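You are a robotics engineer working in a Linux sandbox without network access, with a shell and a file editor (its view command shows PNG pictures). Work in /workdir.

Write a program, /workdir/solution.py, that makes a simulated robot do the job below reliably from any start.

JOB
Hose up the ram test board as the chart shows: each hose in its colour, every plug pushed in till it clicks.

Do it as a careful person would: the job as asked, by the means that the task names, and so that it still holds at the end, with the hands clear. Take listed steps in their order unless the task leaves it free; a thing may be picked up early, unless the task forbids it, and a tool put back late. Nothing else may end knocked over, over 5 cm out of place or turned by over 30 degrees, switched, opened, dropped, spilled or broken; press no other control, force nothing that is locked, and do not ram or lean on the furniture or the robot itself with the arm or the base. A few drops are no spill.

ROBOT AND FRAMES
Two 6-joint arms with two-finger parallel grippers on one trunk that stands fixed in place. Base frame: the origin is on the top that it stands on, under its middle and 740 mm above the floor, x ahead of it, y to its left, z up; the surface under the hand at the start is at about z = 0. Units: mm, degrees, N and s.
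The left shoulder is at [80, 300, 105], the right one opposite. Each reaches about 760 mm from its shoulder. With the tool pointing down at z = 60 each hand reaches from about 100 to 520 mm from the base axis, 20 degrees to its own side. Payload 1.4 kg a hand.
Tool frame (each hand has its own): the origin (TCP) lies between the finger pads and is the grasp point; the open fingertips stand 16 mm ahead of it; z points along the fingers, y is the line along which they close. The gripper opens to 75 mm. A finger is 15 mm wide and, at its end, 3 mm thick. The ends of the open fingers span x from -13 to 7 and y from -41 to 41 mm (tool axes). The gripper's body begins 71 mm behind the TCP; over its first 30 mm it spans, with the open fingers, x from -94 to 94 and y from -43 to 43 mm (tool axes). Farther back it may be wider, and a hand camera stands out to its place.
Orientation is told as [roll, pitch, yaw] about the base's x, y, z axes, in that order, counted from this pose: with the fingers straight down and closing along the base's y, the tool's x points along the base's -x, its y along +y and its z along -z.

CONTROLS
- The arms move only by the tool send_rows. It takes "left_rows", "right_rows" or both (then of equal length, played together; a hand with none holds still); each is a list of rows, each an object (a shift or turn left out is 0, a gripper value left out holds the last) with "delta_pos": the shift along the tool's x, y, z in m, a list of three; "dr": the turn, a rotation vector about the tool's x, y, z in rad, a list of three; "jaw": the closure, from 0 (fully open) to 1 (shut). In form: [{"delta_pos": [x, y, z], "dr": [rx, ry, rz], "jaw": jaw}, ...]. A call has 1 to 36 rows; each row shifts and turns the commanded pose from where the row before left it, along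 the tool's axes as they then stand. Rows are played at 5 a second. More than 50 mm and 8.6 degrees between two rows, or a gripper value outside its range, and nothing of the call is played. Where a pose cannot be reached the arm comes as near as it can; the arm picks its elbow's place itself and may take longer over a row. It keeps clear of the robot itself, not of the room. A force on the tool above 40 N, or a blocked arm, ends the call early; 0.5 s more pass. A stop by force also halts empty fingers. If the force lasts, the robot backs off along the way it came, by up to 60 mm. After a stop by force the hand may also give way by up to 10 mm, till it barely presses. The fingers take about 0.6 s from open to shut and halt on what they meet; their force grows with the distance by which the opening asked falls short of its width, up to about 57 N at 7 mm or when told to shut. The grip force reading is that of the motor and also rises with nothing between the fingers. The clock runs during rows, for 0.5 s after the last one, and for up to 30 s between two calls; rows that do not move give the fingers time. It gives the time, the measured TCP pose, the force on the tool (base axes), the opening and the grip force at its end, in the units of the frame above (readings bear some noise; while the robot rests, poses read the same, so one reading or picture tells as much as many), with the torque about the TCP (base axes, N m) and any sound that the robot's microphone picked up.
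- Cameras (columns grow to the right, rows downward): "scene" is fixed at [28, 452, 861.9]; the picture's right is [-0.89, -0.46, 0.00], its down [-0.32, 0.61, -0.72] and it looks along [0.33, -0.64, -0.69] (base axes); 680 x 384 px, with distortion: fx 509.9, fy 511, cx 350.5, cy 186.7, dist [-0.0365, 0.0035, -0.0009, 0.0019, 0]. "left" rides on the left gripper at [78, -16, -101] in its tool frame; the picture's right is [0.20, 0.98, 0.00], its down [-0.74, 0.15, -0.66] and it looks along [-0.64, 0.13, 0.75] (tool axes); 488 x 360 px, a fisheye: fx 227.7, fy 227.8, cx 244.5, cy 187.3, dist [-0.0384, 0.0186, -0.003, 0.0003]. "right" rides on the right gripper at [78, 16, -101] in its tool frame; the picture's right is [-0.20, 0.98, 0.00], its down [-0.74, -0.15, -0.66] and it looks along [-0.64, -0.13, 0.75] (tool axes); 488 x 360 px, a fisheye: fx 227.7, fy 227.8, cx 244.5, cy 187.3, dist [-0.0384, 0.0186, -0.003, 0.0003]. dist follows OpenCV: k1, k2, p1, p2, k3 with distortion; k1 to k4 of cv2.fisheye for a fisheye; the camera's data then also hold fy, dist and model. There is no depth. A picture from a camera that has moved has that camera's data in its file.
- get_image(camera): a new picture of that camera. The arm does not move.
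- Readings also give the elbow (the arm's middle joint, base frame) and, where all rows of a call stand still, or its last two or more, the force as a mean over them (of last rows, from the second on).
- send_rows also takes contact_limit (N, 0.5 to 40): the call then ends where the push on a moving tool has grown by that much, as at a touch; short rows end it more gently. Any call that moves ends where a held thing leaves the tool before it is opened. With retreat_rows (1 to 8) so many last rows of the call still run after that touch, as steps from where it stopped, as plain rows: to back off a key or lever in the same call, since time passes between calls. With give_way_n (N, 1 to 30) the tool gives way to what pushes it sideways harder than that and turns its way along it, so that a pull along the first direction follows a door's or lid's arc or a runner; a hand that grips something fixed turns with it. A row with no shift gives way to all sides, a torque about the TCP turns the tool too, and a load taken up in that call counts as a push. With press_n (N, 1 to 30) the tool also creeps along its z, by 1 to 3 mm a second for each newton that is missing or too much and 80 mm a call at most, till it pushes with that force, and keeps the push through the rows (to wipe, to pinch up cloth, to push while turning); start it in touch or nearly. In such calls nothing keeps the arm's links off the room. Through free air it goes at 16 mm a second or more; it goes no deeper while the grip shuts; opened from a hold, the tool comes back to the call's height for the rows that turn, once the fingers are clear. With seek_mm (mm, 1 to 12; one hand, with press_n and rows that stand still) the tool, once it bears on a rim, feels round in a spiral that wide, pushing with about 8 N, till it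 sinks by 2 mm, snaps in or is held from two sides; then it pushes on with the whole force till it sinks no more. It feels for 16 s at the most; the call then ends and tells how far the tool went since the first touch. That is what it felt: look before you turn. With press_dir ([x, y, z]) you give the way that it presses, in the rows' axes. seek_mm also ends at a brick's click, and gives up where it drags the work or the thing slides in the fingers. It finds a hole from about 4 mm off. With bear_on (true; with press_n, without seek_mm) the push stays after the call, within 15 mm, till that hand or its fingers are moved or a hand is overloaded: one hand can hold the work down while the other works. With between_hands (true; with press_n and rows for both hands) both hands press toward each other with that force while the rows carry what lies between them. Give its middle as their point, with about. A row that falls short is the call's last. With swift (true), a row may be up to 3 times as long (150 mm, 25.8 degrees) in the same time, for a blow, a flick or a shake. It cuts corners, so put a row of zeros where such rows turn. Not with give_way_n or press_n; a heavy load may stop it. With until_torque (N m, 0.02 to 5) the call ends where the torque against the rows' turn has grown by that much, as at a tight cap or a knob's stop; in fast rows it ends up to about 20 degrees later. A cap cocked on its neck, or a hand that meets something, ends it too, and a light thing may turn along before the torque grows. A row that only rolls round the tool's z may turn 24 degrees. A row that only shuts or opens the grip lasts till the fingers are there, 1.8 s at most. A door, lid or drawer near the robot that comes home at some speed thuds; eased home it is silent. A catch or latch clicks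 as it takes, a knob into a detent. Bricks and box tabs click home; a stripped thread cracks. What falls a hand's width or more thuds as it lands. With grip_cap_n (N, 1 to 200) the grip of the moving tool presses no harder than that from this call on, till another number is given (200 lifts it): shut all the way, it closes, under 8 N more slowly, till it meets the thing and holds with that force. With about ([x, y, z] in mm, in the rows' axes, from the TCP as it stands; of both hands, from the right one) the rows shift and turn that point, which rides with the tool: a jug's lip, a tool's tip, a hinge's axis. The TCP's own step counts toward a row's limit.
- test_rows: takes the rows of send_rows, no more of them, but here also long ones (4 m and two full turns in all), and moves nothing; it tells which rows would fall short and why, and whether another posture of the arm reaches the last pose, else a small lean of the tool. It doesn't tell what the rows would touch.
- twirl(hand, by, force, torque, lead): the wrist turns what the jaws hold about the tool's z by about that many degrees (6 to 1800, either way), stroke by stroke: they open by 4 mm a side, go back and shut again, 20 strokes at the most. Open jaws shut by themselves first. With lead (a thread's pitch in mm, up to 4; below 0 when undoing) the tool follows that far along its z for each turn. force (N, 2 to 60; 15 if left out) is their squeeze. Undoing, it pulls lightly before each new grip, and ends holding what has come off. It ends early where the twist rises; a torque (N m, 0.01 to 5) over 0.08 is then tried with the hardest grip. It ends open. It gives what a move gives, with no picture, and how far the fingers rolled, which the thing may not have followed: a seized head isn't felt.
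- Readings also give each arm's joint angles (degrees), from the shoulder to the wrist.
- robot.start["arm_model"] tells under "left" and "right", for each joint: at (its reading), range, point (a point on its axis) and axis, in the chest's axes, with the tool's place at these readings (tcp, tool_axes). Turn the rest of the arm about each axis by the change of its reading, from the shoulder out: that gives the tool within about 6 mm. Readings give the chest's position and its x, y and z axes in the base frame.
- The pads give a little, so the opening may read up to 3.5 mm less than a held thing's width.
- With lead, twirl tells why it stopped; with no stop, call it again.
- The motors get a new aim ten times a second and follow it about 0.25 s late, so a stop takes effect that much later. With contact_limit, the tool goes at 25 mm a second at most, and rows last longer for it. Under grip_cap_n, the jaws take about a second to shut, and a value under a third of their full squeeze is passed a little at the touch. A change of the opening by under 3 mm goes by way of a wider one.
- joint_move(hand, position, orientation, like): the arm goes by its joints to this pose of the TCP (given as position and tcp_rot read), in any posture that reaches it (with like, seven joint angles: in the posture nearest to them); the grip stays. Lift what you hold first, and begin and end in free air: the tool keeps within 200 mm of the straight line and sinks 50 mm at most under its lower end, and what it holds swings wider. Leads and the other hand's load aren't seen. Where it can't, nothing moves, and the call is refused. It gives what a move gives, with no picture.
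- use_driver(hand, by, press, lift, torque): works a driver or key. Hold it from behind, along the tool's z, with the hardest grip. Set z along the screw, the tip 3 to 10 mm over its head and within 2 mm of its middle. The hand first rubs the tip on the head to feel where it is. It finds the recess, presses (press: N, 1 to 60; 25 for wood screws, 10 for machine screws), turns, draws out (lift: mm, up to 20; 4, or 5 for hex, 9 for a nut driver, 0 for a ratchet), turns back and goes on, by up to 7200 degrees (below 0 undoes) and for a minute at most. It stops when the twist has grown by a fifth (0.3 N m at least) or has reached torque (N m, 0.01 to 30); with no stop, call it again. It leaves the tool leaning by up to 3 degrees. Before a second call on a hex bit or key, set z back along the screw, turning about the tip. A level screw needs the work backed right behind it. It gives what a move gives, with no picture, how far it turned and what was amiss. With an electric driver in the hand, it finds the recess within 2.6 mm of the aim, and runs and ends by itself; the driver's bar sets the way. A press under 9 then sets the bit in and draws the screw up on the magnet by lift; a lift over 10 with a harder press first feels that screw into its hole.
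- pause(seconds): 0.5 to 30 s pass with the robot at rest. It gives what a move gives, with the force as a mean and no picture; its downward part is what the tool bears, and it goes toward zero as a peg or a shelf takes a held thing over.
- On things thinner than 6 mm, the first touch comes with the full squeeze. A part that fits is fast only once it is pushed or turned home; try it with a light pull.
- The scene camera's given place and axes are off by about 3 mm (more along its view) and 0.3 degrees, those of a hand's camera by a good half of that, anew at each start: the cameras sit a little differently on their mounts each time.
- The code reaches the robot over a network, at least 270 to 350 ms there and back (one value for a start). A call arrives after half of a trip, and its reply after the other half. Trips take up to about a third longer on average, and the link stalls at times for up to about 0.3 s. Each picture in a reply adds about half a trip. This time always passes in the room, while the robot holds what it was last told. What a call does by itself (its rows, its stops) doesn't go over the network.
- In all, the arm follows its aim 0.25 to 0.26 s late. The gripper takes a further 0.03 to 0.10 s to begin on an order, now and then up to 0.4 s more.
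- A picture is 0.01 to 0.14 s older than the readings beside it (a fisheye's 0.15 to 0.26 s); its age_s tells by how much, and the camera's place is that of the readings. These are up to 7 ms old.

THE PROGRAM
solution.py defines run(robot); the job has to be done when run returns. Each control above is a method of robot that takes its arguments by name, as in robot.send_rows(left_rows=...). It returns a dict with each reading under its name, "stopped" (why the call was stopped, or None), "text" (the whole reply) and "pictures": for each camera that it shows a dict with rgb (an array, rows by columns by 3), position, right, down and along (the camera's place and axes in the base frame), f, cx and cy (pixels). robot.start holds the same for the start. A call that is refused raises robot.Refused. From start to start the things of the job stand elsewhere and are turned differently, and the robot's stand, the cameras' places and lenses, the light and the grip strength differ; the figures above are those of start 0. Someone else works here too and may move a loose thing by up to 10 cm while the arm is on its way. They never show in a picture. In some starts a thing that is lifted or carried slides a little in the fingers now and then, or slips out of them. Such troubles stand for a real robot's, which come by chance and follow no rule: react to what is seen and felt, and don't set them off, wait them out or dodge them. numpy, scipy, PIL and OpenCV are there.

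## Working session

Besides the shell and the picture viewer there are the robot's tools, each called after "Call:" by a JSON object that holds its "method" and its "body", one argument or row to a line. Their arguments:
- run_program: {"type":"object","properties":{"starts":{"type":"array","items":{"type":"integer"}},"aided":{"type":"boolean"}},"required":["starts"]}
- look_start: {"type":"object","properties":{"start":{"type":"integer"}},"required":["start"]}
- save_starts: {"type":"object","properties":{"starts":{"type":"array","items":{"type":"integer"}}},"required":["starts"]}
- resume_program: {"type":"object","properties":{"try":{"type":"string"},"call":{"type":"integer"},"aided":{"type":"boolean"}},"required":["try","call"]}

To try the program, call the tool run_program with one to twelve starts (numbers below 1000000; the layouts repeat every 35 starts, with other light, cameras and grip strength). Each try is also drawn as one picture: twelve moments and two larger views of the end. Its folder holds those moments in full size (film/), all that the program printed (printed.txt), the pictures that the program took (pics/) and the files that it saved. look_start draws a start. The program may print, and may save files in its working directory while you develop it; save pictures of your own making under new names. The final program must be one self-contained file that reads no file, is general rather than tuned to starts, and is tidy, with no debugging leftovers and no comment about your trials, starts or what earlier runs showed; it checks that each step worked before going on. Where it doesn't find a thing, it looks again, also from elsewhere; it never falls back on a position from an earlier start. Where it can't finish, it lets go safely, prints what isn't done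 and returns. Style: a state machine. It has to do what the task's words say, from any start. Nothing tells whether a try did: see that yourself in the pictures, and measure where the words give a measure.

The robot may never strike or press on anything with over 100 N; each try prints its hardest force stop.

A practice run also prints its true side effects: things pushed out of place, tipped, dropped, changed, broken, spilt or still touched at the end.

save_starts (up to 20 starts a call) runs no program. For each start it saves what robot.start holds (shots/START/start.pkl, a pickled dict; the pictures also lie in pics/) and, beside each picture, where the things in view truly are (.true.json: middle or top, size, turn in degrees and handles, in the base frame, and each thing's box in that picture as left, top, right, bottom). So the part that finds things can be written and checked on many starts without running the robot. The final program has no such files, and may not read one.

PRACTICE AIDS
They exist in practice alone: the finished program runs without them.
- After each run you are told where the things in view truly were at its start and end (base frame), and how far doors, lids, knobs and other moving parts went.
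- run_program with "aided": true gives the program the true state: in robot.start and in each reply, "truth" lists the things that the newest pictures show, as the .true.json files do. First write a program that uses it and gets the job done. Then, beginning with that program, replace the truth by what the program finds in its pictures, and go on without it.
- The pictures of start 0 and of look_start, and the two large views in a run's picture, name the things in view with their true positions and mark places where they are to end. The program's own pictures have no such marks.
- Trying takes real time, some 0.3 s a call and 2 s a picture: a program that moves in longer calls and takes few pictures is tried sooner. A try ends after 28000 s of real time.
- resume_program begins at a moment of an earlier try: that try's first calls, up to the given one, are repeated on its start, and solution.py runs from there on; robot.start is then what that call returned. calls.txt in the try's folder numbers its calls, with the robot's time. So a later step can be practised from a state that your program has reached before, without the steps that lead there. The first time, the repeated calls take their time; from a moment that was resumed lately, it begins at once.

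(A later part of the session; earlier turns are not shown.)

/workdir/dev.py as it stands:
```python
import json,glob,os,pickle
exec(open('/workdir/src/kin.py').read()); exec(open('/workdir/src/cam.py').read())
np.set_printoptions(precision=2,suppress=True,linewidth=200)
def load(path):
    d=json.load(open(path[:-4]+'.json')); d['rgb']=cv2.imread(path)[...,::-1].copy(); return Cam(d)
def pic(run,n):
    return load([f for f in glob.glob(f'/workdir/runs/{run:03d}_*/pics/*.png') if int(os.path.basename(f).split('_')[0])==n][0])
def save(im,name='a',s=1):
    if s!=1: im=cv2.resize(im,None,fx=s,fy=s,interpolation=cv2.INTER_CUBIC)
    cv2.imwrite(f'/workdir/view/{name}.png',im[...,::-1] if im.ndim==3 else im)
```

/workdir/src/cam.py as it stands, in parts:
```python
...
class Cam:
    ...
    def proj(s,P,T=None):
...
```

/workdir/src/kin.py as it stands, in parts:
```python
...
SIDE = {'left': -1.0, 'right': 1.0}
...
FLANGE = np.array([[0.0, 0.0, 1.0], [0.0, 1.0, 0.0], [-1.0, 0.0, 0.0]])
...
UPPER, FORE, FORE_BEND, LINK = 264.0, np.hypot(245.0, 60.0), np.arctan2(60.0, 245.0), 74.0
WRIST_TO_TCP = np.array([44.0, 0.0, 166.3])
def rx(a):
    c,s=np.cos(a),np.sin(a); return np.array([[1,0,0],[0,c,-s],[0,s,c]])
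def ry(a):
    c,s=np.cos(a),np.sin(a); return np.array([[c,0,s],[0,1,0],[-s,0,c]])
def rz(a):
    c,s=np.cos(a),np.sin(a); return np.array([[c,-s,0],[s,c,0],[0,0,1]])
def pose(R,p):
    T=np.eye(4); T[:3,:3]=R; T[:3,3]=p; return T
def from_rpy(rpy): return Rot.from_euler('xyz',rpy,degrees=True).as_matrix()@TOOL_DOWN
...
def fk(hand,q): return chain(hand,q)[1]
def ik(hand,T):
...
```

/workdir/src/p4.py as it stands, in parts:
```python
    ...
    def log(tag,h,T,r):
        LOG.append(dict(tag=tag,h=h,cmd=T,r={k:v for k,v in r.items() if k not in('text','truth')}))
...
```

Call:
{"method": "run_program", "body": {
  "starts": [3,0,31,25],
  "aided": true
}}

```text
start 3: the program crashed; ended at 27 s after 21 calls; force stops 0; side effects: none; picture: runs/006_start3/film.png
truly, at the start (base frame, mm): black air hose middle [456.0, 281.0, 5.0]; black hose plug middle [292.0, 260.0, 7.0], turned -84.0 degrees; black hose plug middle [621.0, 296.0, 7.0], turned -84.0 degrees; blue air hose middle [310.0, 309.0, 5.0]; blue hose plug middle [158.0, 244.0, 8.0], turned -67.0 degrees; blue hose plug middle [463.0, 373.0, 8.0], turned -67.0 degrees; orange air hose middle [374.0, -207.0, 6.0]; orange hose plug middle [209.0, -192.0, 7.0], turned -95.0 degrees; orange hose plug middle [537.0, -234.0, 8.0], turned -103.0 degrees; blue air hose middle [250.0, -229.0, 4.0]; blue hose plug middle [94.0, -173.0, 8.0], turned -111.0 degrees; blue hose plug middle [409.0, -276.0, 8.0], turned -103.0 degrees; orange air hose middle [489.0, -218.0, 5.0]; orange hose plug middle [324.0, -235.0, 8.0], turned 95.0 degrees; orange hose plug middle [654.0, -201.0, 8.0], turned 97.0 degrees; hose chart middle [629.0, 35.0, 133.0], turned -90.0 degrees
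truly, at the end (base frame, mm): black air hose middle [456.0, 281.0, 5.0]; black hose plug middle [292.0, 260.0, 7.0], turned -84.0 degrees; black hose plug middle [621.0, 296.0, 7.0], turned -84.0 degrees; blue air hose middle [310.0, 309.0, 5.0]; blue hose plug middle [158.0, 244.0, 8.0], turned -67.0 degrees; blue hose plug middle [463.0, 373.0, 8.0], turned -67.0 degrees; orange air hose middle [374.0, -207.0, 6.0]; orange hose plug middle [209.0, -192.0, 7.0], turned -95.0 degrees; orange hose plug middle [537.0, -234.0, 8.0], turned -103.0 degrees; blue air hose middle [250.0, -229.0, 4.0]; blue hose plug middle [94.0, -173.0, 8.0], turned -111.0 degrees; orange air hose middle [489.0, -218.0, 5.0]; orange hose plug middle [324.0, -235.0, 8.0], turned 95.0 degrees; orange hose plug middle [654.0, -201.0, 8.0], turned 97.0 degrees; hose chart middle [629.0, 35.0, 133.0], turned -90.0 degrees; new contact tip middle [315.0, 655.0, 26.0], turned 90.0 degrees
Traceback (most recent call last):
  File "solution.py", line 108, in run
    S['r']=robot.send_rows(**{h+'_rows':rows_between([T]+[fk(h,q+amp*a) for a in seq])}); log(f'dither{len(seq)}_{amp[0]}',h,T,S['r'])
           ~~~~~~~~~~~~~~~^^^^^^^^^^^^^^^^^^^^^^^^^^^^^^^^^^^^^^^^^^^^^^^^^^^^^^^^^^^^^^
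Refused: row 3 steps farther than a row can; nothing moved

start 0: the program crashed; ended at 42 s after 31 calls; force stops 0; side effects: none; picture: runs/006_start0/film.png
truly, at the start (base frame, mm): black air hose middle [341.0, -47.0, 5.0]; black hose plug middle [176.0, -68.0, 7.0], turned -84.0 degrees; black hose plug middle [506.0, -32.0, 7.0], turned -84.0 degrees; blue air hose middle [393.0, 16.0, 5.0]; blue hose plug middle [230.0, -14.0, 8.0], turned -80.0 degrees; blue hose plug middle [556.0, 46.0, 8.0], turned -80.0 degrees; orange air hose middle [331.0, -490.0, 5.0]; orange hose plug middle [168.0, -461.0, 8.0], turned -100.0 degrees; orange hose plug middle [494.0, -520.0, 8.0], turned -100.0 degrees; blue air hose middle [337.0, -574.0, 5.0]; blue hose plug middle [172.0, -585.0, 8.0], turned -87.0 degrees; blue hose plug middle [503.0, -563.0, 8.0], turned -86.0 degrees; orange air hose middle [271.0, -620.0, 5.0]; orange hose plug middle [109.0, -584.0, 8.0], turned -103.0 degrees; orange hose plug middle [433.0, -655.0, 8.0], turned -102.0 degrees; new gas diffuser middle [405.0, 355.0, 14.0], turned 90.0 degrees
truly, at the end (base frame, mm): black air hose middle [341.0, -47.0, 5.0]; black hose plug middle [176.0, -68.0, 7.0], turned -84.0 degrees; black hose plug middle [506.0, -32.0, 7.0], turned -84.0 degrees; blue air hose middle [393.0, 16.0, 5.0]; blue hose plug middle [230.0, -14.0, 8.0], turned -80.0 degrees; blue hose plug middle [556.0, 46.0, 8.0], turned -80.0 degrees; orange air hose middle [331.0, -490.0, 5.0]; orange hose plug middle [168.0, -461.0, 8.0], turned -100.0 degrees; orange hose plug middle [494.0, -520.0, 8.0], turned -100.0 degrees; blue air hose middle [337.0, -574.0, 5.0]; blue hose plug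 middle [503.0, -563.0, 8.0], turned -86.0 degrees; orange air hose middle [271.0, -620.0, 5.0]; orange hose plug middle [109.0, -584.0, 8.0], turned -103.0 degrees; orange hose plug middle [433.0, -655.0, 8.0], turned -102.0 degrees; new contact tip middle [315.0, 355.0, 26.0], turned 90.0 degrees; wooden tip block middle [315.0, 355.0, 7.0], turned -90.0 degrees
Traceback (most recent call last):
  File "solution.py", line 108, in run
    S['r']=robot.send_rows(**{h+'_rows':rows_between([T]+[fk(h,q+amp*a) for a in seq])}); log(f'dither{len(seq)}_{amp[0]}',h,T,S['r'])
           ~~~~~~~~~~~~~~~^^^^^^^^^^^^^^^^^^^^^^^^^^^^^^^^^^^^^^^^^^^^^^^^^^^^^^^^^^^^^^
Refused: row 2 steps farther than a row can; nothing moved

start 31: the program ran to its end; ended at 130 s after 94 calls; force stops 0; side effects: none; picture: runs/006_start31/film.png
truly, at the start (base frame, mm): black air hose middle [301.0, 101.0, 5.0]; black hose plug middle [140.0, 63.0, 7.0], turned -78.0 degrees; black hose plug middle [464.0, 134.0, 7.0], turned -78.0 degrees; blue air hose middle [431.0, 192.0, 5.0]; blue hose plug middle [268.0, 219.0, 8.0], turned -99.0 degrees; blue hose plug middle [595.0, 165.0, 8.0], turned -99.0 degrees; orange air hose middle [500.0, -377.0, 4.0]; orange hose plug middle [335.0, -358.0, 8.0], turned -97.0 degrees; orange hose plug middle [664.0, -401.0, 8.0], turned -100.0 degrees; blue air hose middle [431.0, -448.0, 6.0]; blue hose plug middle [272.0, -401.0, 7.0], turned -106.0 degrees; blue hose plug middle [594.0, -482.0, 7.0], turned -100.0 degrees; orange air hose middle [434.0, -499.0, 4.0]; orange hose plug middle [269.0, -486.0, 8.0], turned -94.0 degrees; orange hose plug middle [599.0, -515.0, 8.0], turned -96.0 degrees; new gas diffuser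 middle [405.0, 505.0, 14.0], turned 90.0 degrees
truly, at the end (base frame, mm): black air hose middle [301.0, 101.0, 5.0]; black hose plug middle [140.0, 63.0, 7.0], turned -78.0 degrees; black hose plug middle [464.0, 134.0, 7.0], turned -78.0 degrees; blue air hose middle [431.0, 192.0, 5.0]; blue hose plug middle [268.0, 219.0, 8.0], turned -99.0 degrees; blue hose plug middle [595.0, 165.0, 8.0], turned -99.0 degrees; orange air hose middle [500.0, -377.0, 4.0]; orange hose plug middle [335.0, -358.0, 8.0], turned -97.0 degrees; orange hose plug middle [664.0, -401.0, 8.0], turned -100.0 degrees; blue air hose middle [431.0, -448.0, 6.0]; blue hose plug middle [272.0, -401.0, 7.0], turned -106.0 degrees; blue hose plug middle [594.0, -482.0, 7.0], turned -100.0 degrees; orange air hose middle [434.0, -499.0, 4.0]; orange hose plug middle [269.0, -486.0, 8.0], turned -94.0 degrees; orange hose plug middle [599.0, -515.0, 8.0], turned -96.0 degrees; new contact tip middle [315.0, 505.0, 26.0], turned 90.0 degrees

start 25: the program ran to its end; ended at 136 s after 94 calls; force stops 0; side effects: none; picture: runs/006_start25/film.png
truly, at the start (base frame, mm): black air hose middle [344.0, 146.0, 5.0]; black hose plug middle [178.0, 141.0, 7.0], turned -93.0 degrees; black hose plug middle [508.0, 165.0, 7.0], turned -79.0 degrees; blue air hose middle [413.0, 118.0, 4.0]; blue hose plug middle [249.0, 96.0, 8.0], turned -82.0 degrees; blue hose plug middle [577.0, 144.0, 8.0], turned -79.0 degrees; orange air hose middle [397.0, -393.0, 5.0]; orange hose plug middle [231.0, -398.0, 7.0], turned -90.0 degrees; orange hose plug middle [562.0, -379.0, 7.0], turned -86.0 degrees; blue air hose middle [307.0, -387.0, 8.0]; blue hose plug middle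 [142.0, -367.0, 7.0], turned -92.0 degrees; blue hose plug middle [468.0, -425.0, 8.0], turned -107.0 degrees; orange air hose middle [283.0, -511.0, 5.0]; orange hose plug middle [120.0, -481.0, 8.0], turned -101.0 degrees; orange hose plug middle [446.0, -542.0, 8.0], turned -101.0 degrees; new gas diffuser middle [355.0, 505.0, 14.0], turned 90.0 degrees
truly, at the end (base frame, mm): black air hose middle [344.0, 146.0, 5.0]; black hose plug middle [178.0, 141.0, 7.0], turned -93.0 degrees; black hose plug middle [508.0, 165.0, 7.0], turned -79.0 degrees; blue air hose middle [413.0, 118.0, 4.0]; blue hose plug middle [249.0, 96.0, 8.0], turned -82.0 degrees; blue hose plug middle [577.0, 144.0, 8.0], turned -79.0 degrees; orange air hose middle [397.0, -393.0, 5.0]; orange hose plug middle [231.0, -398.0, 7.0], turned -90.0 degrees; orange hose plug middle [562.0, -379.0, 7.0], turned -86.0 degrees; blue air hose middle [307.0, -387.0, 8.0]; blue hose plug middle [142.0, -367.0, 7.0], turned -92.0 degrees; blue hose plug middle [468.0, -425.0, 8.0], turned -107.0 degrees; orange air hose middle [283.0, -511.0, 5.0]; orange hose plug middle [120.0, -481.0, 8.0], turned -101.0 degrees; orange hose plug middle [446.0, -542.0, 8.0], turned -101.0 degrees; new gas diffuser middle [355.0, 505.0, 14.0], turned 90.0 degrees
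```

```bash
cd /workdir; cat > t4.py <<'E'
from dev import *
for st in (31,):
    L=pickle.load(open(f'runs/006_start{st}/log.pkl','rb'))
    for e in L[1:]:
        if e['tag']=='img': continue
        h=e['h']; r=e['r']; q=np.delete(r[h+'_joint angles'],2); qc=ik(h,e['cmd'])
        if h=='right' and (e['tag']!='jm' or 1): print(e['tag'][:12].ljust(12),(q-qc).round(1),(r[h+'_position']-e['cmd'][:3,3]).round(1),qc.round(0))
c=pic(4,4); a=c.rgb[0:70,150:310]; c=pic(4,6); b=c.rgb[60:130,150:310]
c=pic(4,9); d=c.rgb[150:220,0:160]; c=pic(5,23) if 0 else load('runs/005_start3/pics/023_left.png'); e=c.rgb[170:240,0:160]
save(np.vstack([np.hstack([a,b]),np.hstack([d,e])]),s=5)
E
python3 t4.py
```

```text
jm           [-0.2 -0.4  0.4 -0.1  0.2 -0.2] [-0.1 -2.1  0.6] [ 27.  -1. 106.  54.  73.  -9.]
jm           [ 0.1  0.3 -0.6  0.4 -0.3  0.4] [-0.6  2.   2. ] [ 25. -27. 123.  50.  80. -33.]
dither13_0.6 [ 0.  -0.1  0.   0.2 -0.  -0. ] [-0.8  0.  -0.2] [ 25. -27. 123.  50.  80. -33.]
jm           [ 0.3 -0.3 -0.5  0.4  0.3 -0.3] [0.3 0.2 3.6] [ 17. -22. 127.  37.  70. -23.]
jm           [-0.  -0.6  0.6 -0.1 -0.1 -0.1] [-1.6 -1.5  0.4] [ 53.  13.  84.  79. 114.  31.]
dither13_1.0 [-0.  -0.1  0.3 -0.1 -0.1 -0.2] [-0.8 -0.3 -0.7] [ 53.  13.  84.  79. 114.  31.]
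jm           [ 0.3  0.7 -0.4  0.2  0.3  0.3] [ 0.8  0.4 -2.1] [ 11.   4.  99.  66.  58. -64.]
jm           [-0.3  0.6 -0.7  0.3 -0.4 -0. ] [2.6 0.1 0.5] [ 22.  -7. 124.  25.  63. -42.]
dither8_0.6  [-0.   0.   0.2  0.   0.1 -0. ] [-0.9 -0.4 -1.4] [ 22.  -7. 124.  25.  63. -42.]
jm           [-0.3 -0.6  0.6 -0.2 -0.2  0.2] [-1.3 -1.6  0.2] [ 28.  11.  92.  63.  92. -44.]
jm           [ 0.2  0.1 -0.3 -0.5  0.3 -0.2] [2.8 1.2 0.7] [ 19.  -2. 100.  67.  67. -23.]
dither13_1.0 [ 0.1 -0.1 -0.2  0.2  0.3  0. ] [-0.3 -0.4  0.8] [ 19.  -2. 100.  67.  67. -23.]
jm           [ 0.1 -0.7 -0.3  0.1  0.3  0. ] [0.8 0.2 4.4] [  5.   7. 108.  63.  43. -75.]
jm           [-0.5  0.6 -0.5  0.5 -0.6 -0.5] [ 0.6 -0.8  0.2] [ 27. -29. 135.  35.  90.   9.]
dither13_0.6 [-0.2  0.2 -0.   0.2 -0.  -0.1] [-0.5 -1.2 -1. ] [ 27. -29. 135.  35.  90.   9.]
jm           [ 0.3  0.   0.4 -0.6  0.3 -0.1] [ 0.6  0.4 -1.9] [ 21. -36. 134.  43.  86.  21.]
jm           [-0.3 -0.5  0.4  0.4 -0.5  0.1] [-2.4 -2.2 -1.4] [ 37. -19. 131.  27.  99.  19.]
dither8_1.0  [ 0.1 -0.1 -0.1 -0.   0.2  0.1] [0.5 0.  0.5] [ 37. -19. 131.  27.  99.  19.]
jm           [-0.3 -0.6  0.6 -0.3 -0.5 -0.4] [-0.7 -1.7 -0.3] [ 51.   1. 108.  61. 128.  54.]
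jm           [ 0.1 -0.5  0.6  0.1  0.   0. ] [-3.1 -0.8 -0.8] [ 22.   4. 106.  53.  99.  49.]
dither13_0.6 [ 0.   0.   0.2 -0.   0.   0.1] [-0.6  0.1 -0.5] [ 22.   4. 106.  53.  99.  49.]
jm           [ 0.3  0.4 -0.2  0.2  0.4  0.3] [-0.   0.9 -1.2] [  8.  -8. 111.  51.  74.   7.]
jm           [-0.2 -0.6  0.5 -0.1 -0.3 -0.3] [-1.2 -1.6  1.3] [ 44.  16.  78.  81. 117.  54.]
dither13_1.0 [-0.1 -0.1  0.7 -0.3  0.  -0. ] [-0.3 -1.5 -2.7] [ 44.  16.  78.  81. 117.  54.]
jm           [ 0.   0.6 -0.6  0.3 -0.  -0.1] [ 1.5  0.6 -0.6] [ 14.   3. 106.  48.  90.  24.]
jm           [-0.3  0.2 -0.1  0.1 -0.5  0.1] [-0.1 -0.  -1.4] [ 50. -10. 119.  39. 112.  11.]
dither8_0.6  [-0.2 -0.2  0.1  0.1 -0.2  0. ] [-0.8 -0.8 -0.4] [ 50. -10. 119.  39. 112.  11.]
jm           [ 0.4  0.1 -0.3 -0.6  0.5  0.3] [2.4 1.8 2.3] [ 24. -37. 134.  41.  90. -23.]
jm           [-0.3 -0.5  0.3  0.  -0.4 -0.1] [-0.5 -1.2  2.5] [ 30.  28.  76.  77. 112.  52.]
dither13_1.0 [ 0.1  0.3 -0.1 -0.1 -0.1  0.2] [ 0.4  1.  -1.4] [ 30.  28.  76.  77. 112.  52.]
jm           [-0.2  0.7 -0.2 -0.5 -0.5 -0.7] [ 1.8  1.8 -3.8] [ 36.  24.  81.  78. 120.  68.]
jm           [ 0.2  0.8 -0.5  0.2  0.2  0.3] [ 0.8  1.  -2.6] [17. 19. 89. 69. 95. 36.]
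dither13_0.6 [-0.1  0.6 -0.3  0.1  0.  -0.3] [ 0.7 -0.5 -1.9] [17. 19. 89. 69. 95. 36.]
```

View /workdir/view/a.png

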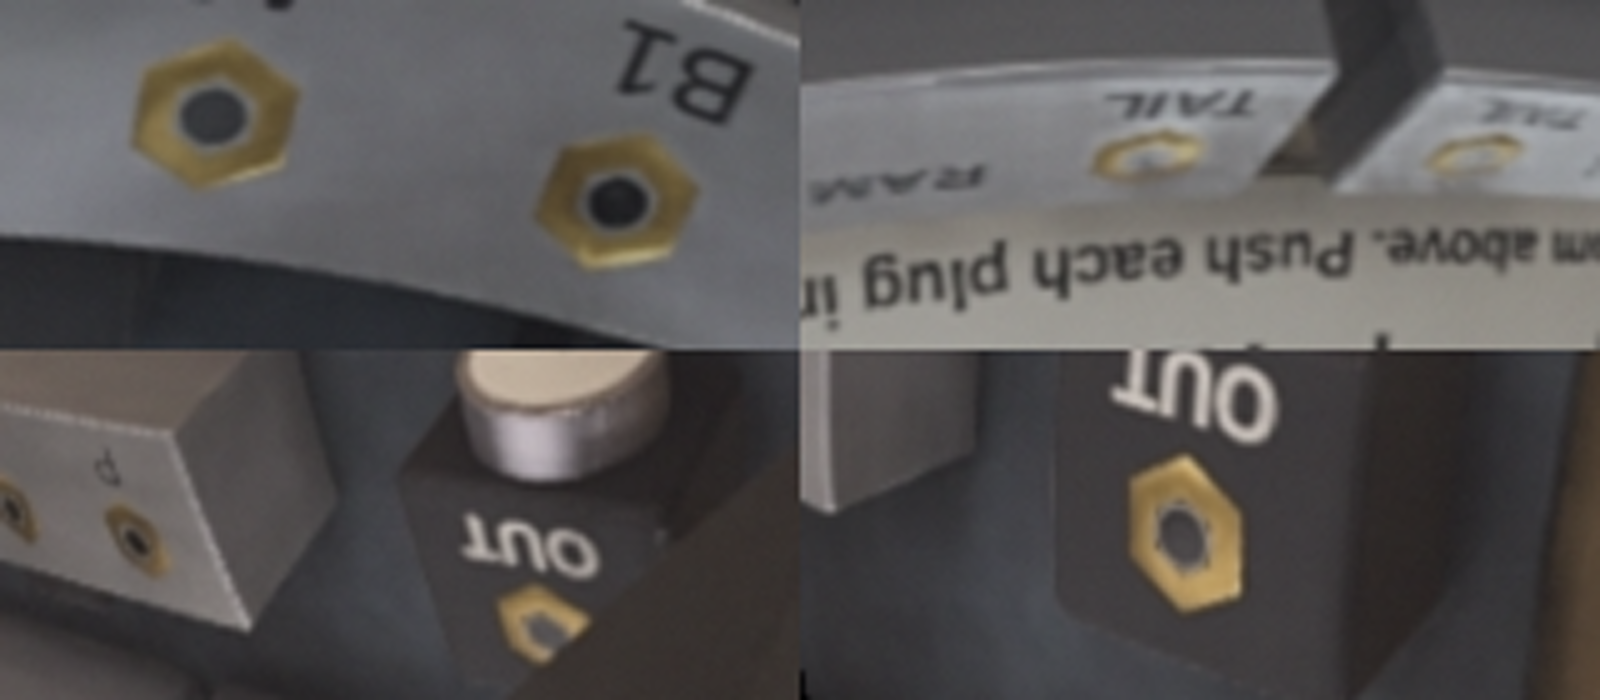

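```bash
cd /workdir; cat > ports0.py <<'E'
from dev import *
from scipy.optimize import least_squares
NAMES=['NOSE1','TAIL1','TAIL2','NOSE2','OUT','P','A1','B1','A2','B2']
PORTS=np.array([[55,107,0],[55,27,0],[55,-27,0],[55,-107,0],[-55,145,0],[-55,55,0],[-55,13,0],[-55,-29,0],[-55,-71,0],[-55,-113,0.]])
def rect(cam,T,c,hx,hy,res):
    xs=c[0]+np.arange(-hx,hx+1e-6,res); ys=c[1]+np.arange(-hy,hy+1e-6,res); X,Y=np.meshgrid(xs,ys,indexing='ij')
    uv=cam.proj(np.stack([X,Y,np.full_like(X,c[2])],-1),T).astype(np.float32)
    return cv2.remap(cam.rgb.astype(np.float32),uv[...,0],uv[...,1],cv2.INTER_LINEAR),xs,ys
def ringk(r0,r1,res):
    n=int(14/res); y,x=np.mgrid[-n:n+1,-n:n+1]*res; r=np.hypot(x,y)
    k=np.clip((r-r0)/res+.5,0,1)*np.clip((r1-r)/res+.5,0,1); return (k/k.sum()).astype(np.float32)
def rings(cam,T,c,res=1.0,pad=50):
    im,xs,ys=rect(cam,T,c,60+pad,150+pad,res)
    Y=((im[...,0]+im[...,1])/2-im[...,2])/(cv2.blur(im.mean(2),(25,25))+25)
    f=lambda a,b: cv2.filter2D(Y,-1,ringk(a,b,res))
    ring,cen,out=f(4.2,7.8),f(-1,3),f(10,13)
    osd=np.sqrt(np.maximum(cv2.filter2D(Y*Y,-1,ringk(10.5,13,res))-f(10.5,13)**2,0))
    s=ring-0.25*cen-0.75*out; q=s-1.0*osd
    mx=(s==cv2.dilate(s,np.ones((11,11))))&(q>0.04)&(ring-cen>0.01)
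    P=[]
    for i,j in zip(*np.nonzero(mx)):
        if 0<i<s.shape[0]-1 and 0<j<s.shape[1]-1:
            di=.5*(s[i-1,j]-s[i+1,j])/(s[i-1,j]-2*s[i,j]+s[i+1,j]); dj=.5*(s[i,j-1]-s[i,j+1])/(s[i,j-1]-2*s[i,j]+s[i,j+1])
            P.append([xs[i]+di*res,ys[j]+dj*res,c[2],q[i,j]])
    return np.array(P).reshape(-1,4),im
def nudge(T,x,c):
    R=Rot.from_rotvec(x[:3]).as_matrix(); return pose(R@T[:3,:3],T[:3,3]+x[3:6])
def locate(cam,c):
    M=PORTS+c; P,im=rings(cam,cam.T,c)
    if len(P)<4: return None
    z=P[:,0]+1j*P[:,1]; m=M[:,0]+1j*M[:,1]; best=(0,)
    pairs=[(i,j) for i in range(len(z)) for j in range(10) if abs(z[i]-m[j])<50]
    for a,(i,j) in enumerate(pairs):
        for k,l in pairs[:a]:
            if i==k or j==l: continue
            g=(z[i]-z[k])/(m[j]-m[l])
            if abs(g-1)>.2: continue
            d=np.abs(((m-m[j])*g+z[i])[:,None]-z[None]); sc=np.exp(-(d.min(1)/7)**2).sum()
            if sc>best[0]: best=(sc,d)
    if best[0]<3: return None
    d=best[1]; T=cam.T
    for it in range(3):
        ok=d.min(1)<(11 if it==0 else 5); uv=cam.proj(P[d.argmin(1)[ok],:3],T)
        if ok.sum()<4: return None
        f=lambda x: np.r_[(cam.proj(M[ok],nudge(cam.T,x,c))-uv).ravel(),x[:3]/0.06*.3,x[3:]/15*.3]
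        r=least_squares(f,np.zeros(6),loss='soft_l1'); T=nudge(cam.T,r.x,c)
        if it<2:
            P,im=rings(cam,T,c,pad=20); d=np.linalg.norm(M[:,None]-P[None,:,:3],axis=-1)
    return T,ok,uv,r.fun[:-6].std(),r.x
if __name__=='__main__':
    D=[]
    for st in (31,25):
        L=pickle.load(open(f'runs/006_start{st}/log.pkl','rb')); B=L[0]
        for e in L[1:]:
            if e['tag']!='img': continue
            h=e['h']; cam=Cam(e['r']['pictures'][h]); o=locate(cam,B)
            q=np.delete(e['r'][h+'_joint angles'],2) if h+'_joint angles' in e['r'] else None
            if o is None: print('none'); continue
            if st==31: print(st,h,o[1].sum(),round(o[3],2),np.degrees(o[4][:3]),o[4][3:])
            cam.rgb=None; D.append(dict(st=st,h=h,cam=cam,ok=o[1],uv=o[2],T=o[0],q=q,B=B,r={k:v for k,v in e['r'].items() if k!='pictures'},cmd=e['cmd']))
    print(D[0]['r'].keys())
    pickle.dump(D,open('calib.pkl','wb'))
E
time python3 ports0.py
```

```text
31 right 10 0.1 [0.57 0.22 1.12] [ -5.8  -10.43  -2.16]
31 right 8 0.06 [0.31 0.32 1.6 ] [-4.76 -8.   -3.39]
31 right 9 0.07 [ 0.43 -0.03  1.73] [-5.68 -8.5  -3.53]
31 right 10 0.06 [-0.57  1.45  0.88] [-7.5  -9.37 -1.14]
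31 right 8 0.12 [ 1.59 -0.01  0.94] [-4.22 -5.35 -3.62]
31 right 7 0.13 [0.29 0.17 1.52] [-3.56 -8.37 -2.98]
31 right 9 0.06 [0.93 1.15 1.12] [-3.09 -8.53 -2.6 ]
31 right 9 0.06 [1.14 0.16 0.93] [-5.47 -8.96 -2.68]
31 right 7 0.07 [ 1.84 -0.52  0.51] [-3.   -3.72 -2.52]
31 right 6 0.09 [-0.16  0.2   1.89] [ -8.22 -10.45  -4.57]
31 right 7 0.09 [-0.1  -0.06  1.67] [-10.22  -8.89  -5.13]
31 right 9 0.11 [-0.74  0.4   1.79] [ -8.32 -11.79  -4.57]
31 right 8 0.03 [-0.86  1.48  0.72] [ -9.86 -10.93  -2.55]
31 right 9 0.12 [0.53 0.94 1.32] [-11.49  -9.1   -0.28]
31 right 10 0.04 [ 0.81 -0.11  1.4 ] [-9.24 -8.92 -2.29]
31 right 10 0.09 [-0.29  1.56  0.85] [-10.41  -8.7   -1.36]
31 right 9 0.09 [0.6  0.54 1.51] [-10.34  -9.49  -0.67]
31 right 9 0.1 [-1.    0.78  1.64] [ -6.6  -12.08  -3.34]
31 right 6 0.08 [-0.12  0.23  1.82] [-5.35 -8.18 -3.36]
31 right 8 0.1 [0.64 1.48 0.73] [-9.55 -8.5   1.05]
31 right 9 0.17 [0.34 1.38 0.45] [-9.78 -8.51 -0.54]
31 right 9 0.07 [1.13 0.89 0.83] [-9.   -9.35  1.38]
31 left 5 0.03 [ 1.07 -0.68  0.16] [-7.69 -5.1   0.36]
31 left 8 0.06 [ 1.34 -0.87 -0.21] [-7.04 -7.41 -3.67]
31 left 7 0.1 [ 1.47 -0.78  0.17] [-5.63 -4.7  -1.78]
31 left 7 0.08 [ 1.42 -0.79  0.21] [-4.64 -4.14 -2.91]
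31 left 6 0.05 [ 1.48  0.41 -0.15] [-2.3  -0.05 -1.93]
31 left 9 0.1 [ 1.52 -0.8  -0.  ] [-4.73 -5.19 -3.56]
31 left 6 0.03 [ 1.16 -0.74  0.15] [-5.81 -5.72 -1.54]
31 left 7 0.05 [ 1.54 -0.92 -0.25] [-4.34 -2.34 -6.49]
31 left 9 0.12 [ 1.45 -0.58 -0.15] [-3.95  0.15 -6.23]
31 left 8 0.19 [ 1.43 -0.44 -0.18] [-4.87  1.02 -4.78]
31 left 9 0.09 [ 1.49 -0.89  0.29] [-2.55 -3.64 -4.69]
31 left 8 0.07 [ 1.29 -0.96 -0.02] [-5.44 -5.64 -3.42]
31 left 6 0.04 [ 1.07 -0.71  0.31] [-4.05 -4.34 -1.24]
31 left 10 0.3 [ 1.33 -0.4  -0.15] [-3.6  -2.99 -4.56]
dict_keys(['stopped', 'taken'])
real	0m17.464s
user	0m16.382s
sys	0m1.170s
```

```bash
cd /workdir; cat > t5.py <<'E'
from ports0 import *
D=pickle.load(open('calib.pkl','rb'))
def frames(hand,q):
    s=SIDE[hand]; q=np.radians(q); P=[];A=[]
    p=np.array([60.0,-300.0*s,105.0]); P.append(p);A.append([0,0,s]); R=rz(s*q[0]); p=p+R[:,0]*20
    P.append(p);A.append(R[:,1]); R=R@ry(q[1]); p=p+R[:,2]*UPPER
    P.append(p);A.append(R[:,1]); R=R@ry(q[2]-np.pi/2); p=p+R@[245.0,0,60.0]
    P.append(p);A.append(R[:,1]); R=R@ry(q[3]); p=p+R[:,0]*LINK
    P.append(p);A.append(-s*R[:,2]); R=R@rz(-s*(q[4]-np.pi/2))
    P.append(p);A.append(s*R[:,0]); R=R@rx(s*q[5])@FLANGE
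    return np.array(P),np.array(A),pose(R,p+R@WRIST_TO_TCP)
def grav(hand,q):
    P,A,T=frames(hand,q); R=T[:3,:3]
    ms=[(1.4,(P[1]+P[2])/2,1),(1.0,(P[2]+P[3])/2,2),(.45,P[4]+0*R[:,2],3),(.4,P[4]+R[:,2]*10,4),(.7,P[4]+R@[5,0,75],5)]
    return np.array([sum(np.cross(c-P[j],[0,0,-9.81*m])@A[j] for m,c,k in ms if k>=j)/1000 for j in range(6)])
MOUNT={}
for st in (31,25):
    L=pickle.load(open(f'runs/006_start{st}/log.pkl','rb'))[1:]
    prev=None; k=0; DD=[d for d in D if d['st']==st]
    for e in L:
        if e['tag']=='img':
            for d in DD:
                if np.allclose(d['cmd'],e['cmd']): d['Tm']=pose(from_rpy(prev['r'][d['h']+'_tcp_rot']),prev['r'][d['h']+'_position']); d['qm']=np.delete(prev['r'][d['h']+'_joint angles'],2); d['tag']=prev['tag']
        prev=e
    for h in ('right','left'):
        X=np.array([np.linalg.inv(d['Tm'])@d['cam'].T for d in DD if d['h']==h]); M=pose(Rot.from_matrix(X[:,:3,:3]).mean().as_matrix(),X[:,:3,3].mean(0)); MOUNT[st,h]=M
        print(st,h,M[:3,3],X[:,:3,3].std(0),Rot.from_matrix(M[:3,:3]).as_rotvec(degrees=True))
        for d in DD:
            if d['h']==h: d['q']=ik(h,d['cam'].T@np.linalg.inv(M)); d['g']=grav(h,d['q']); d['dir']=np.sign(ik(h,d['cmd'])-d['q'])*(d['tag']=='jm')
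def fit(st,use):
    DD=[d for d in D if d['st']==st]
    def model(x,d):
        o=4+(d['h']=='left')*30; p=x[o:o+30]
        q=d['q']+p[:6]+p[6:12]*d['g']*use[0]+p[12:18]*np.tanh(d['g']/.1)*use[1]+p[18:24]*d['dir']*use[2]
        T=fk(d['h'],q)@MOUNT[st,d['h']]@pose(Rot.from_rotvec(p[24:27],degrees=True).as_matrix(),p[27:30])
        Bm=pose(rz(np.radians(x[3])),d['B']+x[:3]); return np.linalg.inv(Bm)@T
    sig=np.r_[20,20,10,3,np.tile(np.r_[[3]*6,[1]*6,[1]*6,[1]*6,[.2]*3,[1.7]*3],2)]
    f=lambda x: np.concatenate([(d['cam'].proj(PORTS[d['ok']],model(x,d))-d['uv']).ravel() for d in DD]+[x/sig*1.0])
    r=least_squares(f,np.zeros(64),x_scale=sig); x=r.x
    E=np.array([np.r_[Rot.from_matrix(model(x,d)[:3,:3]@d['T'][:3,:3].T).as_rotvec(degrees=True),model(x,d)[:3,3]+d['B']-d['T'][:3,3]] for d in DD])
    print(st,use,'px',r.fun[:-64].std().round(2),'err',E.std(0),'board',x[:4]+np.r_[DD[0]['B'],0])
    for o in (4,34): print('    ',*[x[o+k:o+k+6] for k in range(0,30,6) if k in(0,24) or use[k//6-1]])
for st in (31,25):
    for use in ((0,0,0),(1,0,0),(1,1,0),(1,1,1)): fit(st,use)
print(np.array([d['g'] for d in D]).mean(0),np.array([d['g'] for d in D]).std(0))
E
time python3 t5.py
```

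```text
31 right [  77.3    16.75 -100.4 ] [0.52 0.57 0.44] [-29.45 -36.22  96.85]
31 left [  77.91  -15.98 -100.59] [0.36 0.42 0.39] [-34.3  -27.99  74.69]
25 right [  77.65   16.76 -100.62] [0.43 0.44 0.45] [-29.48 -36.24  96.82]
25 left [  78.17  -16.16 -100.67] [0.54 0.35 0.36] [-34.33 -27.99  74.73]
31 (0, 0, 0) px 0.86 err [0.15 0.35 0.17 0.96 0.64 1.42] board [ 381.74 -120.01   43.54   -0.29]
     [-1.07 -0.38  1.02  0.21 -2.11 -1.72] [-0.17 -0.27 -0.22 -0.71  0.92 -1.31]
     [ 0.23  0.58  0.34  0.08  0.32 -0.42] [ 0.03  0.38  0.34 -0.49  4.28  1.49]
31 (1, 0, 0) px 0.77 err [0.27 0.38 0.15 0.99 0.89 1.36] board [ 379.69 -118.47   45.15   -0.09]
     [-0.7  -1.55  0.29  0.57 -2.07 -1.61] [-0.    0.11  0.12  0.28  0.72  0.06] [-0.18 -0.25 -0.2  -0.88  0.08 -0.22]
     [ 0.31 -1.53  1.2   0.02  0.29 -0.29] [-0.    0.11 -0.03  0.42  1.58  0.18] [-0.18  0.41  0.36 -0.41  2.49  2.92]
31 (1, 1, 0) px 0.73 err [0.29 0.35 0.15 0.89 0.98 1.35] board [ 380.   -118.2    44.26   -0.04]
     [-0.71 -1.16  0.65  0.41 -2.11 -1.67] [-0.    0.09  0.04  0.3  -0.36 -0.03] [-0.   -0.13  0.07  0.12  0.25 -0.33] [-0.25 -0.2  -0.14 -1.14 -0.39 -0.11]
     [ 0.27 -1.33  1.53 -0.08  0.3  -0.27] [-0.    0.1  -0.09  0.47  1.03  0.06] [-0.   -0.15  0.17 -0.05  0.14  0.59] [-0.18  0.4   0.35 -0.33  2.07  3.04]
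31 (1, 1, 1) px 0.56 err [0.28 0.34 0.16 0.91 1.01 1.26] board [ 380.72 -117.6    45.76    0.04]
     [-0.64 -0.98  0.34  0.66 -2.03 -1.69] [-0.    0.07  0.03  0.38 -0.22 -0.01] [-0.   -0.11  0.04  0.05  0.28 -0.11] [-0.09  0.   -0.06 -0.07  0.09 -0.08] [-0.29 -0.21 -0.15 -1.09 -0.23 -0.02]
     [ 0.24 -1.17  1.58 -0.01  0.42 -0.29] [ 0.    0.11 -0.16  0.49  0.63  0.05] [-0.   -0.13  0.18  0.01  0.05  0.52] [-0.16 -0.    0.06 -0.05 -0.04  0.06] [-0.24  0.23  0.19  0.01  3.33  1.49]
25 (0, 0, 0) px 0.62 err [0.19 0.93 0.17 1.81 0.59 1.8 ] board [ 342.57 -113.26   42.24    1.28]
     [ 1.58  0.06  0.39 -3.33  0.41 -1.5 ] [-0.3  -0.06 -0.08  0.39  3.45 -1.37]
     [-0.59  0.79 -0.16  0.44  2.15 -1.59] [-0.13  0.04  0.11 -1.67 -0.6  -0.01]
25 (1, 0, 0) px 0.57 err [0.23 0.97 0.19 1.75 0.74 1.97] board [ 342.21 -114.73   42.26    1.04]
     [ 1.39 -0.84 -0.4  -3.08  0.4  -1.48] [-0.    0.08  0.17  0.13  1.12  0.03] [-0.35 -0.06 -0.08  0.47  2.32 -0.17]
     [-0.52  0.59 -2.2   0.44  1.99 -1.79] [ 0.    0.03  0.31  0.03 -0.2  -0.  ] [-0.13  0.11  0.19 -1.96 -0.96  0.18]
25 (1, 1, 0) px 0.57 err [0.23 0.97 0.19 1.75 0.74 1.98] board [ 342.16 -114.77   42.28    1.04]
     [ 1.38 -0.72 -0.31 -3.09  0.4  -1.49] [0.   0.08 0.16 0.13 1.   0.01] [ 0.   -0.13 -0.03 -0.01  0.02  0.06] [-0.36 -0.06 -0.07  0.47  2.36 -0.22]
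     [-0.51  0.54 -2.02  0.5   1.99 -1.78] [ 0.    0.03  0.32  0.02 -0.11  0.  ] [-0.    0.06 -0.22 -0.06 -0.02  0.02] [-0.13  0.11  0.19 -1.96 -0.93  0.17]
25 (1, 1, 1) px 0.49 err [0.22 0.97 0.19 1.76 0.7  1.94] board [ 342.21 -114.54   42.      1.04]
     [ 1.4  -0.71 -0.23 -3.1   0.42 -1.48] [0.   0.08 0.14 0.18 1.07 0.05] [ 0.   -0.14 -0.03  0.01  0.04  0.49] [-0.01 -0.02 -0.04 -0.03  0.06 -0.06] [-0.37 -0.06 -0.08  0.62  2.2   0.01]
     [-0.49  0.43 -2.22  0.47  2.   -1.8 ] [-0.    0.05  0.36  0.    0.17  0.03] [-0.    0.05 -0.25  0.04 -0.04  0.29] [-0.06 -0.04 -0.06  0.   -0.05 -0.03] [-0.16  0.09  0.16 -1.72 -1.23  0.28]
[ 0.    6.9   5.58  0.55 -0.    0.  ] [0.   3.11 0.36 0.36 0.17 0.01]
real	0m29.726s
user	0m34.120s
sys	0m0.144s
```

```bash
cd /workdir; ls; ls src runs; wc -l src/*.py *.py; cat src/kin.py src/cam.py
```

```text
calib.pkl
dev.py
k0.py
k1.py
mont.py
pics
ports0.py
runs
shots
solution.py
src
start0
t1.py
t2.py
t3.py
t4.py
t5.py
topview.py
view
runs:
003_start3
004_start3
005_start11
005_start13
005_start14
005_start3
006_start0
006_start25
006_start3
006_start31

src:
cam.py
kin.py
p2.py
p3.py
p4.py
   28 src/cam.py
   41 src/kin.py
   22 src/p2.py
   41 src/p3.py
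   42 src/p4.py
   10 dev.py
   20 k0.py
   11 k1.py
   19 mont.py
   62 ports0.py
  111 solution.py
    8 t1.py
   10 t2.py
   15 t3.py
   10 t4.py
   45 t5.py
   43 topview.py
  538 total
import numpy as np
from scipy.spatial.transform import Rotation as Rot

SIDE = {'left': -1.0, 'right': 1.0}
TOOL_DOWN = np.diag([-1.0, 1.0, -1.0])
FLANGE = np.array([[0.0, 0.0, 1.0], [0.0, 1.0, 0.0], [-1.0, 0.0, 0.0]])
LOW = np.array([-148.0, -88.0, 2.0, -88.0, 2.0, -118.0])
HIGH = np.array([173.0, 118.0, 175.0, 88.0, 178.0, 118.0])
UPPER, FORE, FORE_BEND, LINK = 264.0, np.hypot(245.0, 60.0), np.arctan2(60.0, 245.0), 74.0
WRIST_TO_TCP = np.array([44.0, 0.0, 166.3])
def rx(a):
    c,s=np.cos(a),np.sin(a); return np.array([[1,0,0],[0,c,-s],[0,s,c]])
def ry(a):
    c,s=np.cos(a),np.sin(a); return np.array([[c,0,s],[0,1,0],[-s,0,c]])
def rz(a):
    c,s=np.cos(a),np.sin(a); return np.array([[c,-s,0],[s,c,0],[0,0,1]])
def pose(R,p):
    T=np.eye(4); T[:3,:3]=R; T[:3,3]=p; return T
def from_rpy(rpy): return Rot.from_euler('xyz',rpy,degrees=True).as_matrix()@TOOL_DOWN
def to_rpy(R): return Rot.from_matrix(R@TOOL_DOWN).as_euler('xyz',degrees=True)
def chain(hand,q):
    s=SIDE[hand]; q=np.radians(q)
    R=rz(s*q[0]); p0=np.array([60.0,-300.0*s,105.0]); p1=p0+R[:,0]*20
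    R=R@ry(q[1]); p2=p1+R[:,2]*UPPER
    R=R@ry(q[2]-np.pi/2); p3=p2+R@[245.0,0,60.0]
    R=R@ry(q[3]); p4=p3+R[:,0]*LINK
    R=R@rz(-s*(q[4]-np.pi/2))@rx(s*q[5])@FLANGE
    return [p1,p2,p3,p4],pose(R,p4+R@WRIST_TO_TCP)
def fk(hand,q): return chain(hand,q)[1]
def ik(hand,T):
    s=SIDE[hand]; R=T[:3,:3]; W=T[:3,3]-R@WRIST_TO_TCP-[60.0,-300.0*s,105.0]
    a=np.arctan2(W[1],W[0]); M=rz(-a)@R@FLANGE.T
    yaw=np.arcsin(np.clip(M[1,0],-1,1)); phi=np.arctan2(-M[2,0],M[0,0]); roll=np.arctan2(-M[1,2],M[1,1])
    r=np.hypot(W[0],W[1])-20-LINK*np.cos(phi); z=W[2]+LINK*np.sin(phi)
    d=np.hypot(r,z)
    if not abs(UPPER-FORE)+1<d<UPPER+FORE-1: return None
    q1=np.arctan2(r,z)-np.arccos((UPPER**2+d*d-FORE**2)/(2*UPPER*d))
    q2=np.pi-np.arccos((UPPER**2+FORE**2-d*d)/(2*UPPER*FORE))+FORE_BEND
    q3=phi-q1-(q2-np.pi/2)
    return np.degrees([s*a,q1,q2,q3,np.pi/2-s*yaw,s*roll])
def margin(q): return -999 if q is None else float(min((q-LOW).min(),(HIGH-q).min()))
import cv2
class Cam:
    def __init__(s,pic,T=None):
        s.rgb=pic.get('rgb'); s.f=np.array([pic['f'],pic['fy']]); s.c=np.array([pic['cx'],pic['cy']]); s.k=np.array(pic['dist'],float); s.fish=pic['model']=='fisheye'
        R=np.array([pic['right'],pic['down'],pic['along']],float).T; u,_,vt=np.linalg.svd(R)
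        s.T=pose(u@vt,pic['position']) if T is None else T
    def proj(s,P,T=None):
        T=s.T if T is None else T
        d=(np.asarray(P,float)-T[:3,3])@T[:3,:3]; x,y,z=d[...,0],d[...,1],d[...,2]; k=s.k
        if s.fish:
            r=np.maximum(np.hypot(x,y),1e-9); th=np.arctan2(r,z); t2=th*th
            g=th*(1+t2*(k[0]+t2*(k[1]+t2*(k[2]+t2*k[3]))))/r; u=x*g; v=y*g
        else:
            z=np.maximum(z,1e-3);a=x/z;b=y/z;r2=a*a+b*b; g=1+r2*(k[0]+r2*(k[1]+r2*k[4]))
            u=a*g+2*k[2]*a*b+k[3]*(r2+2*a*a); v=b*g+k[2]*(r2+2*b*b)+2*k[3]*a*b
        return np.stack([u,v],-1)*s.f+s.c
    def ray(s,uv,T=None):
        T=s.T if T is None else T
        m=(np.asarray(uv,float)-s.c)/s.f; k=s.k
        if s.fish:
            td=np.maximum(np.linalg.norm(m,axis=-1),1e-9); th=td.copy()
            for _ in range(8):
                t2=th*th; th=td/(1+t2*(k[0]+t2*(k[1]+t2*(k[2]+t2*k[3]))))
            d=np.concatenate([m*(np.sin(th)/td)[...,None],np.cos(th)[...,None]],-1)
        else:
            n=cv2.undistortPoints(m.reshape(-1,1,2),np.eye(3),k).reshape(m.shape)
            d=np.concatenate([n,np.ones(m.shape[:-1]+(1,))],-1); d/=np.linalg.norm(d,axis=-1,keepdims=True)
        return d@T[:3,:3].T
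```

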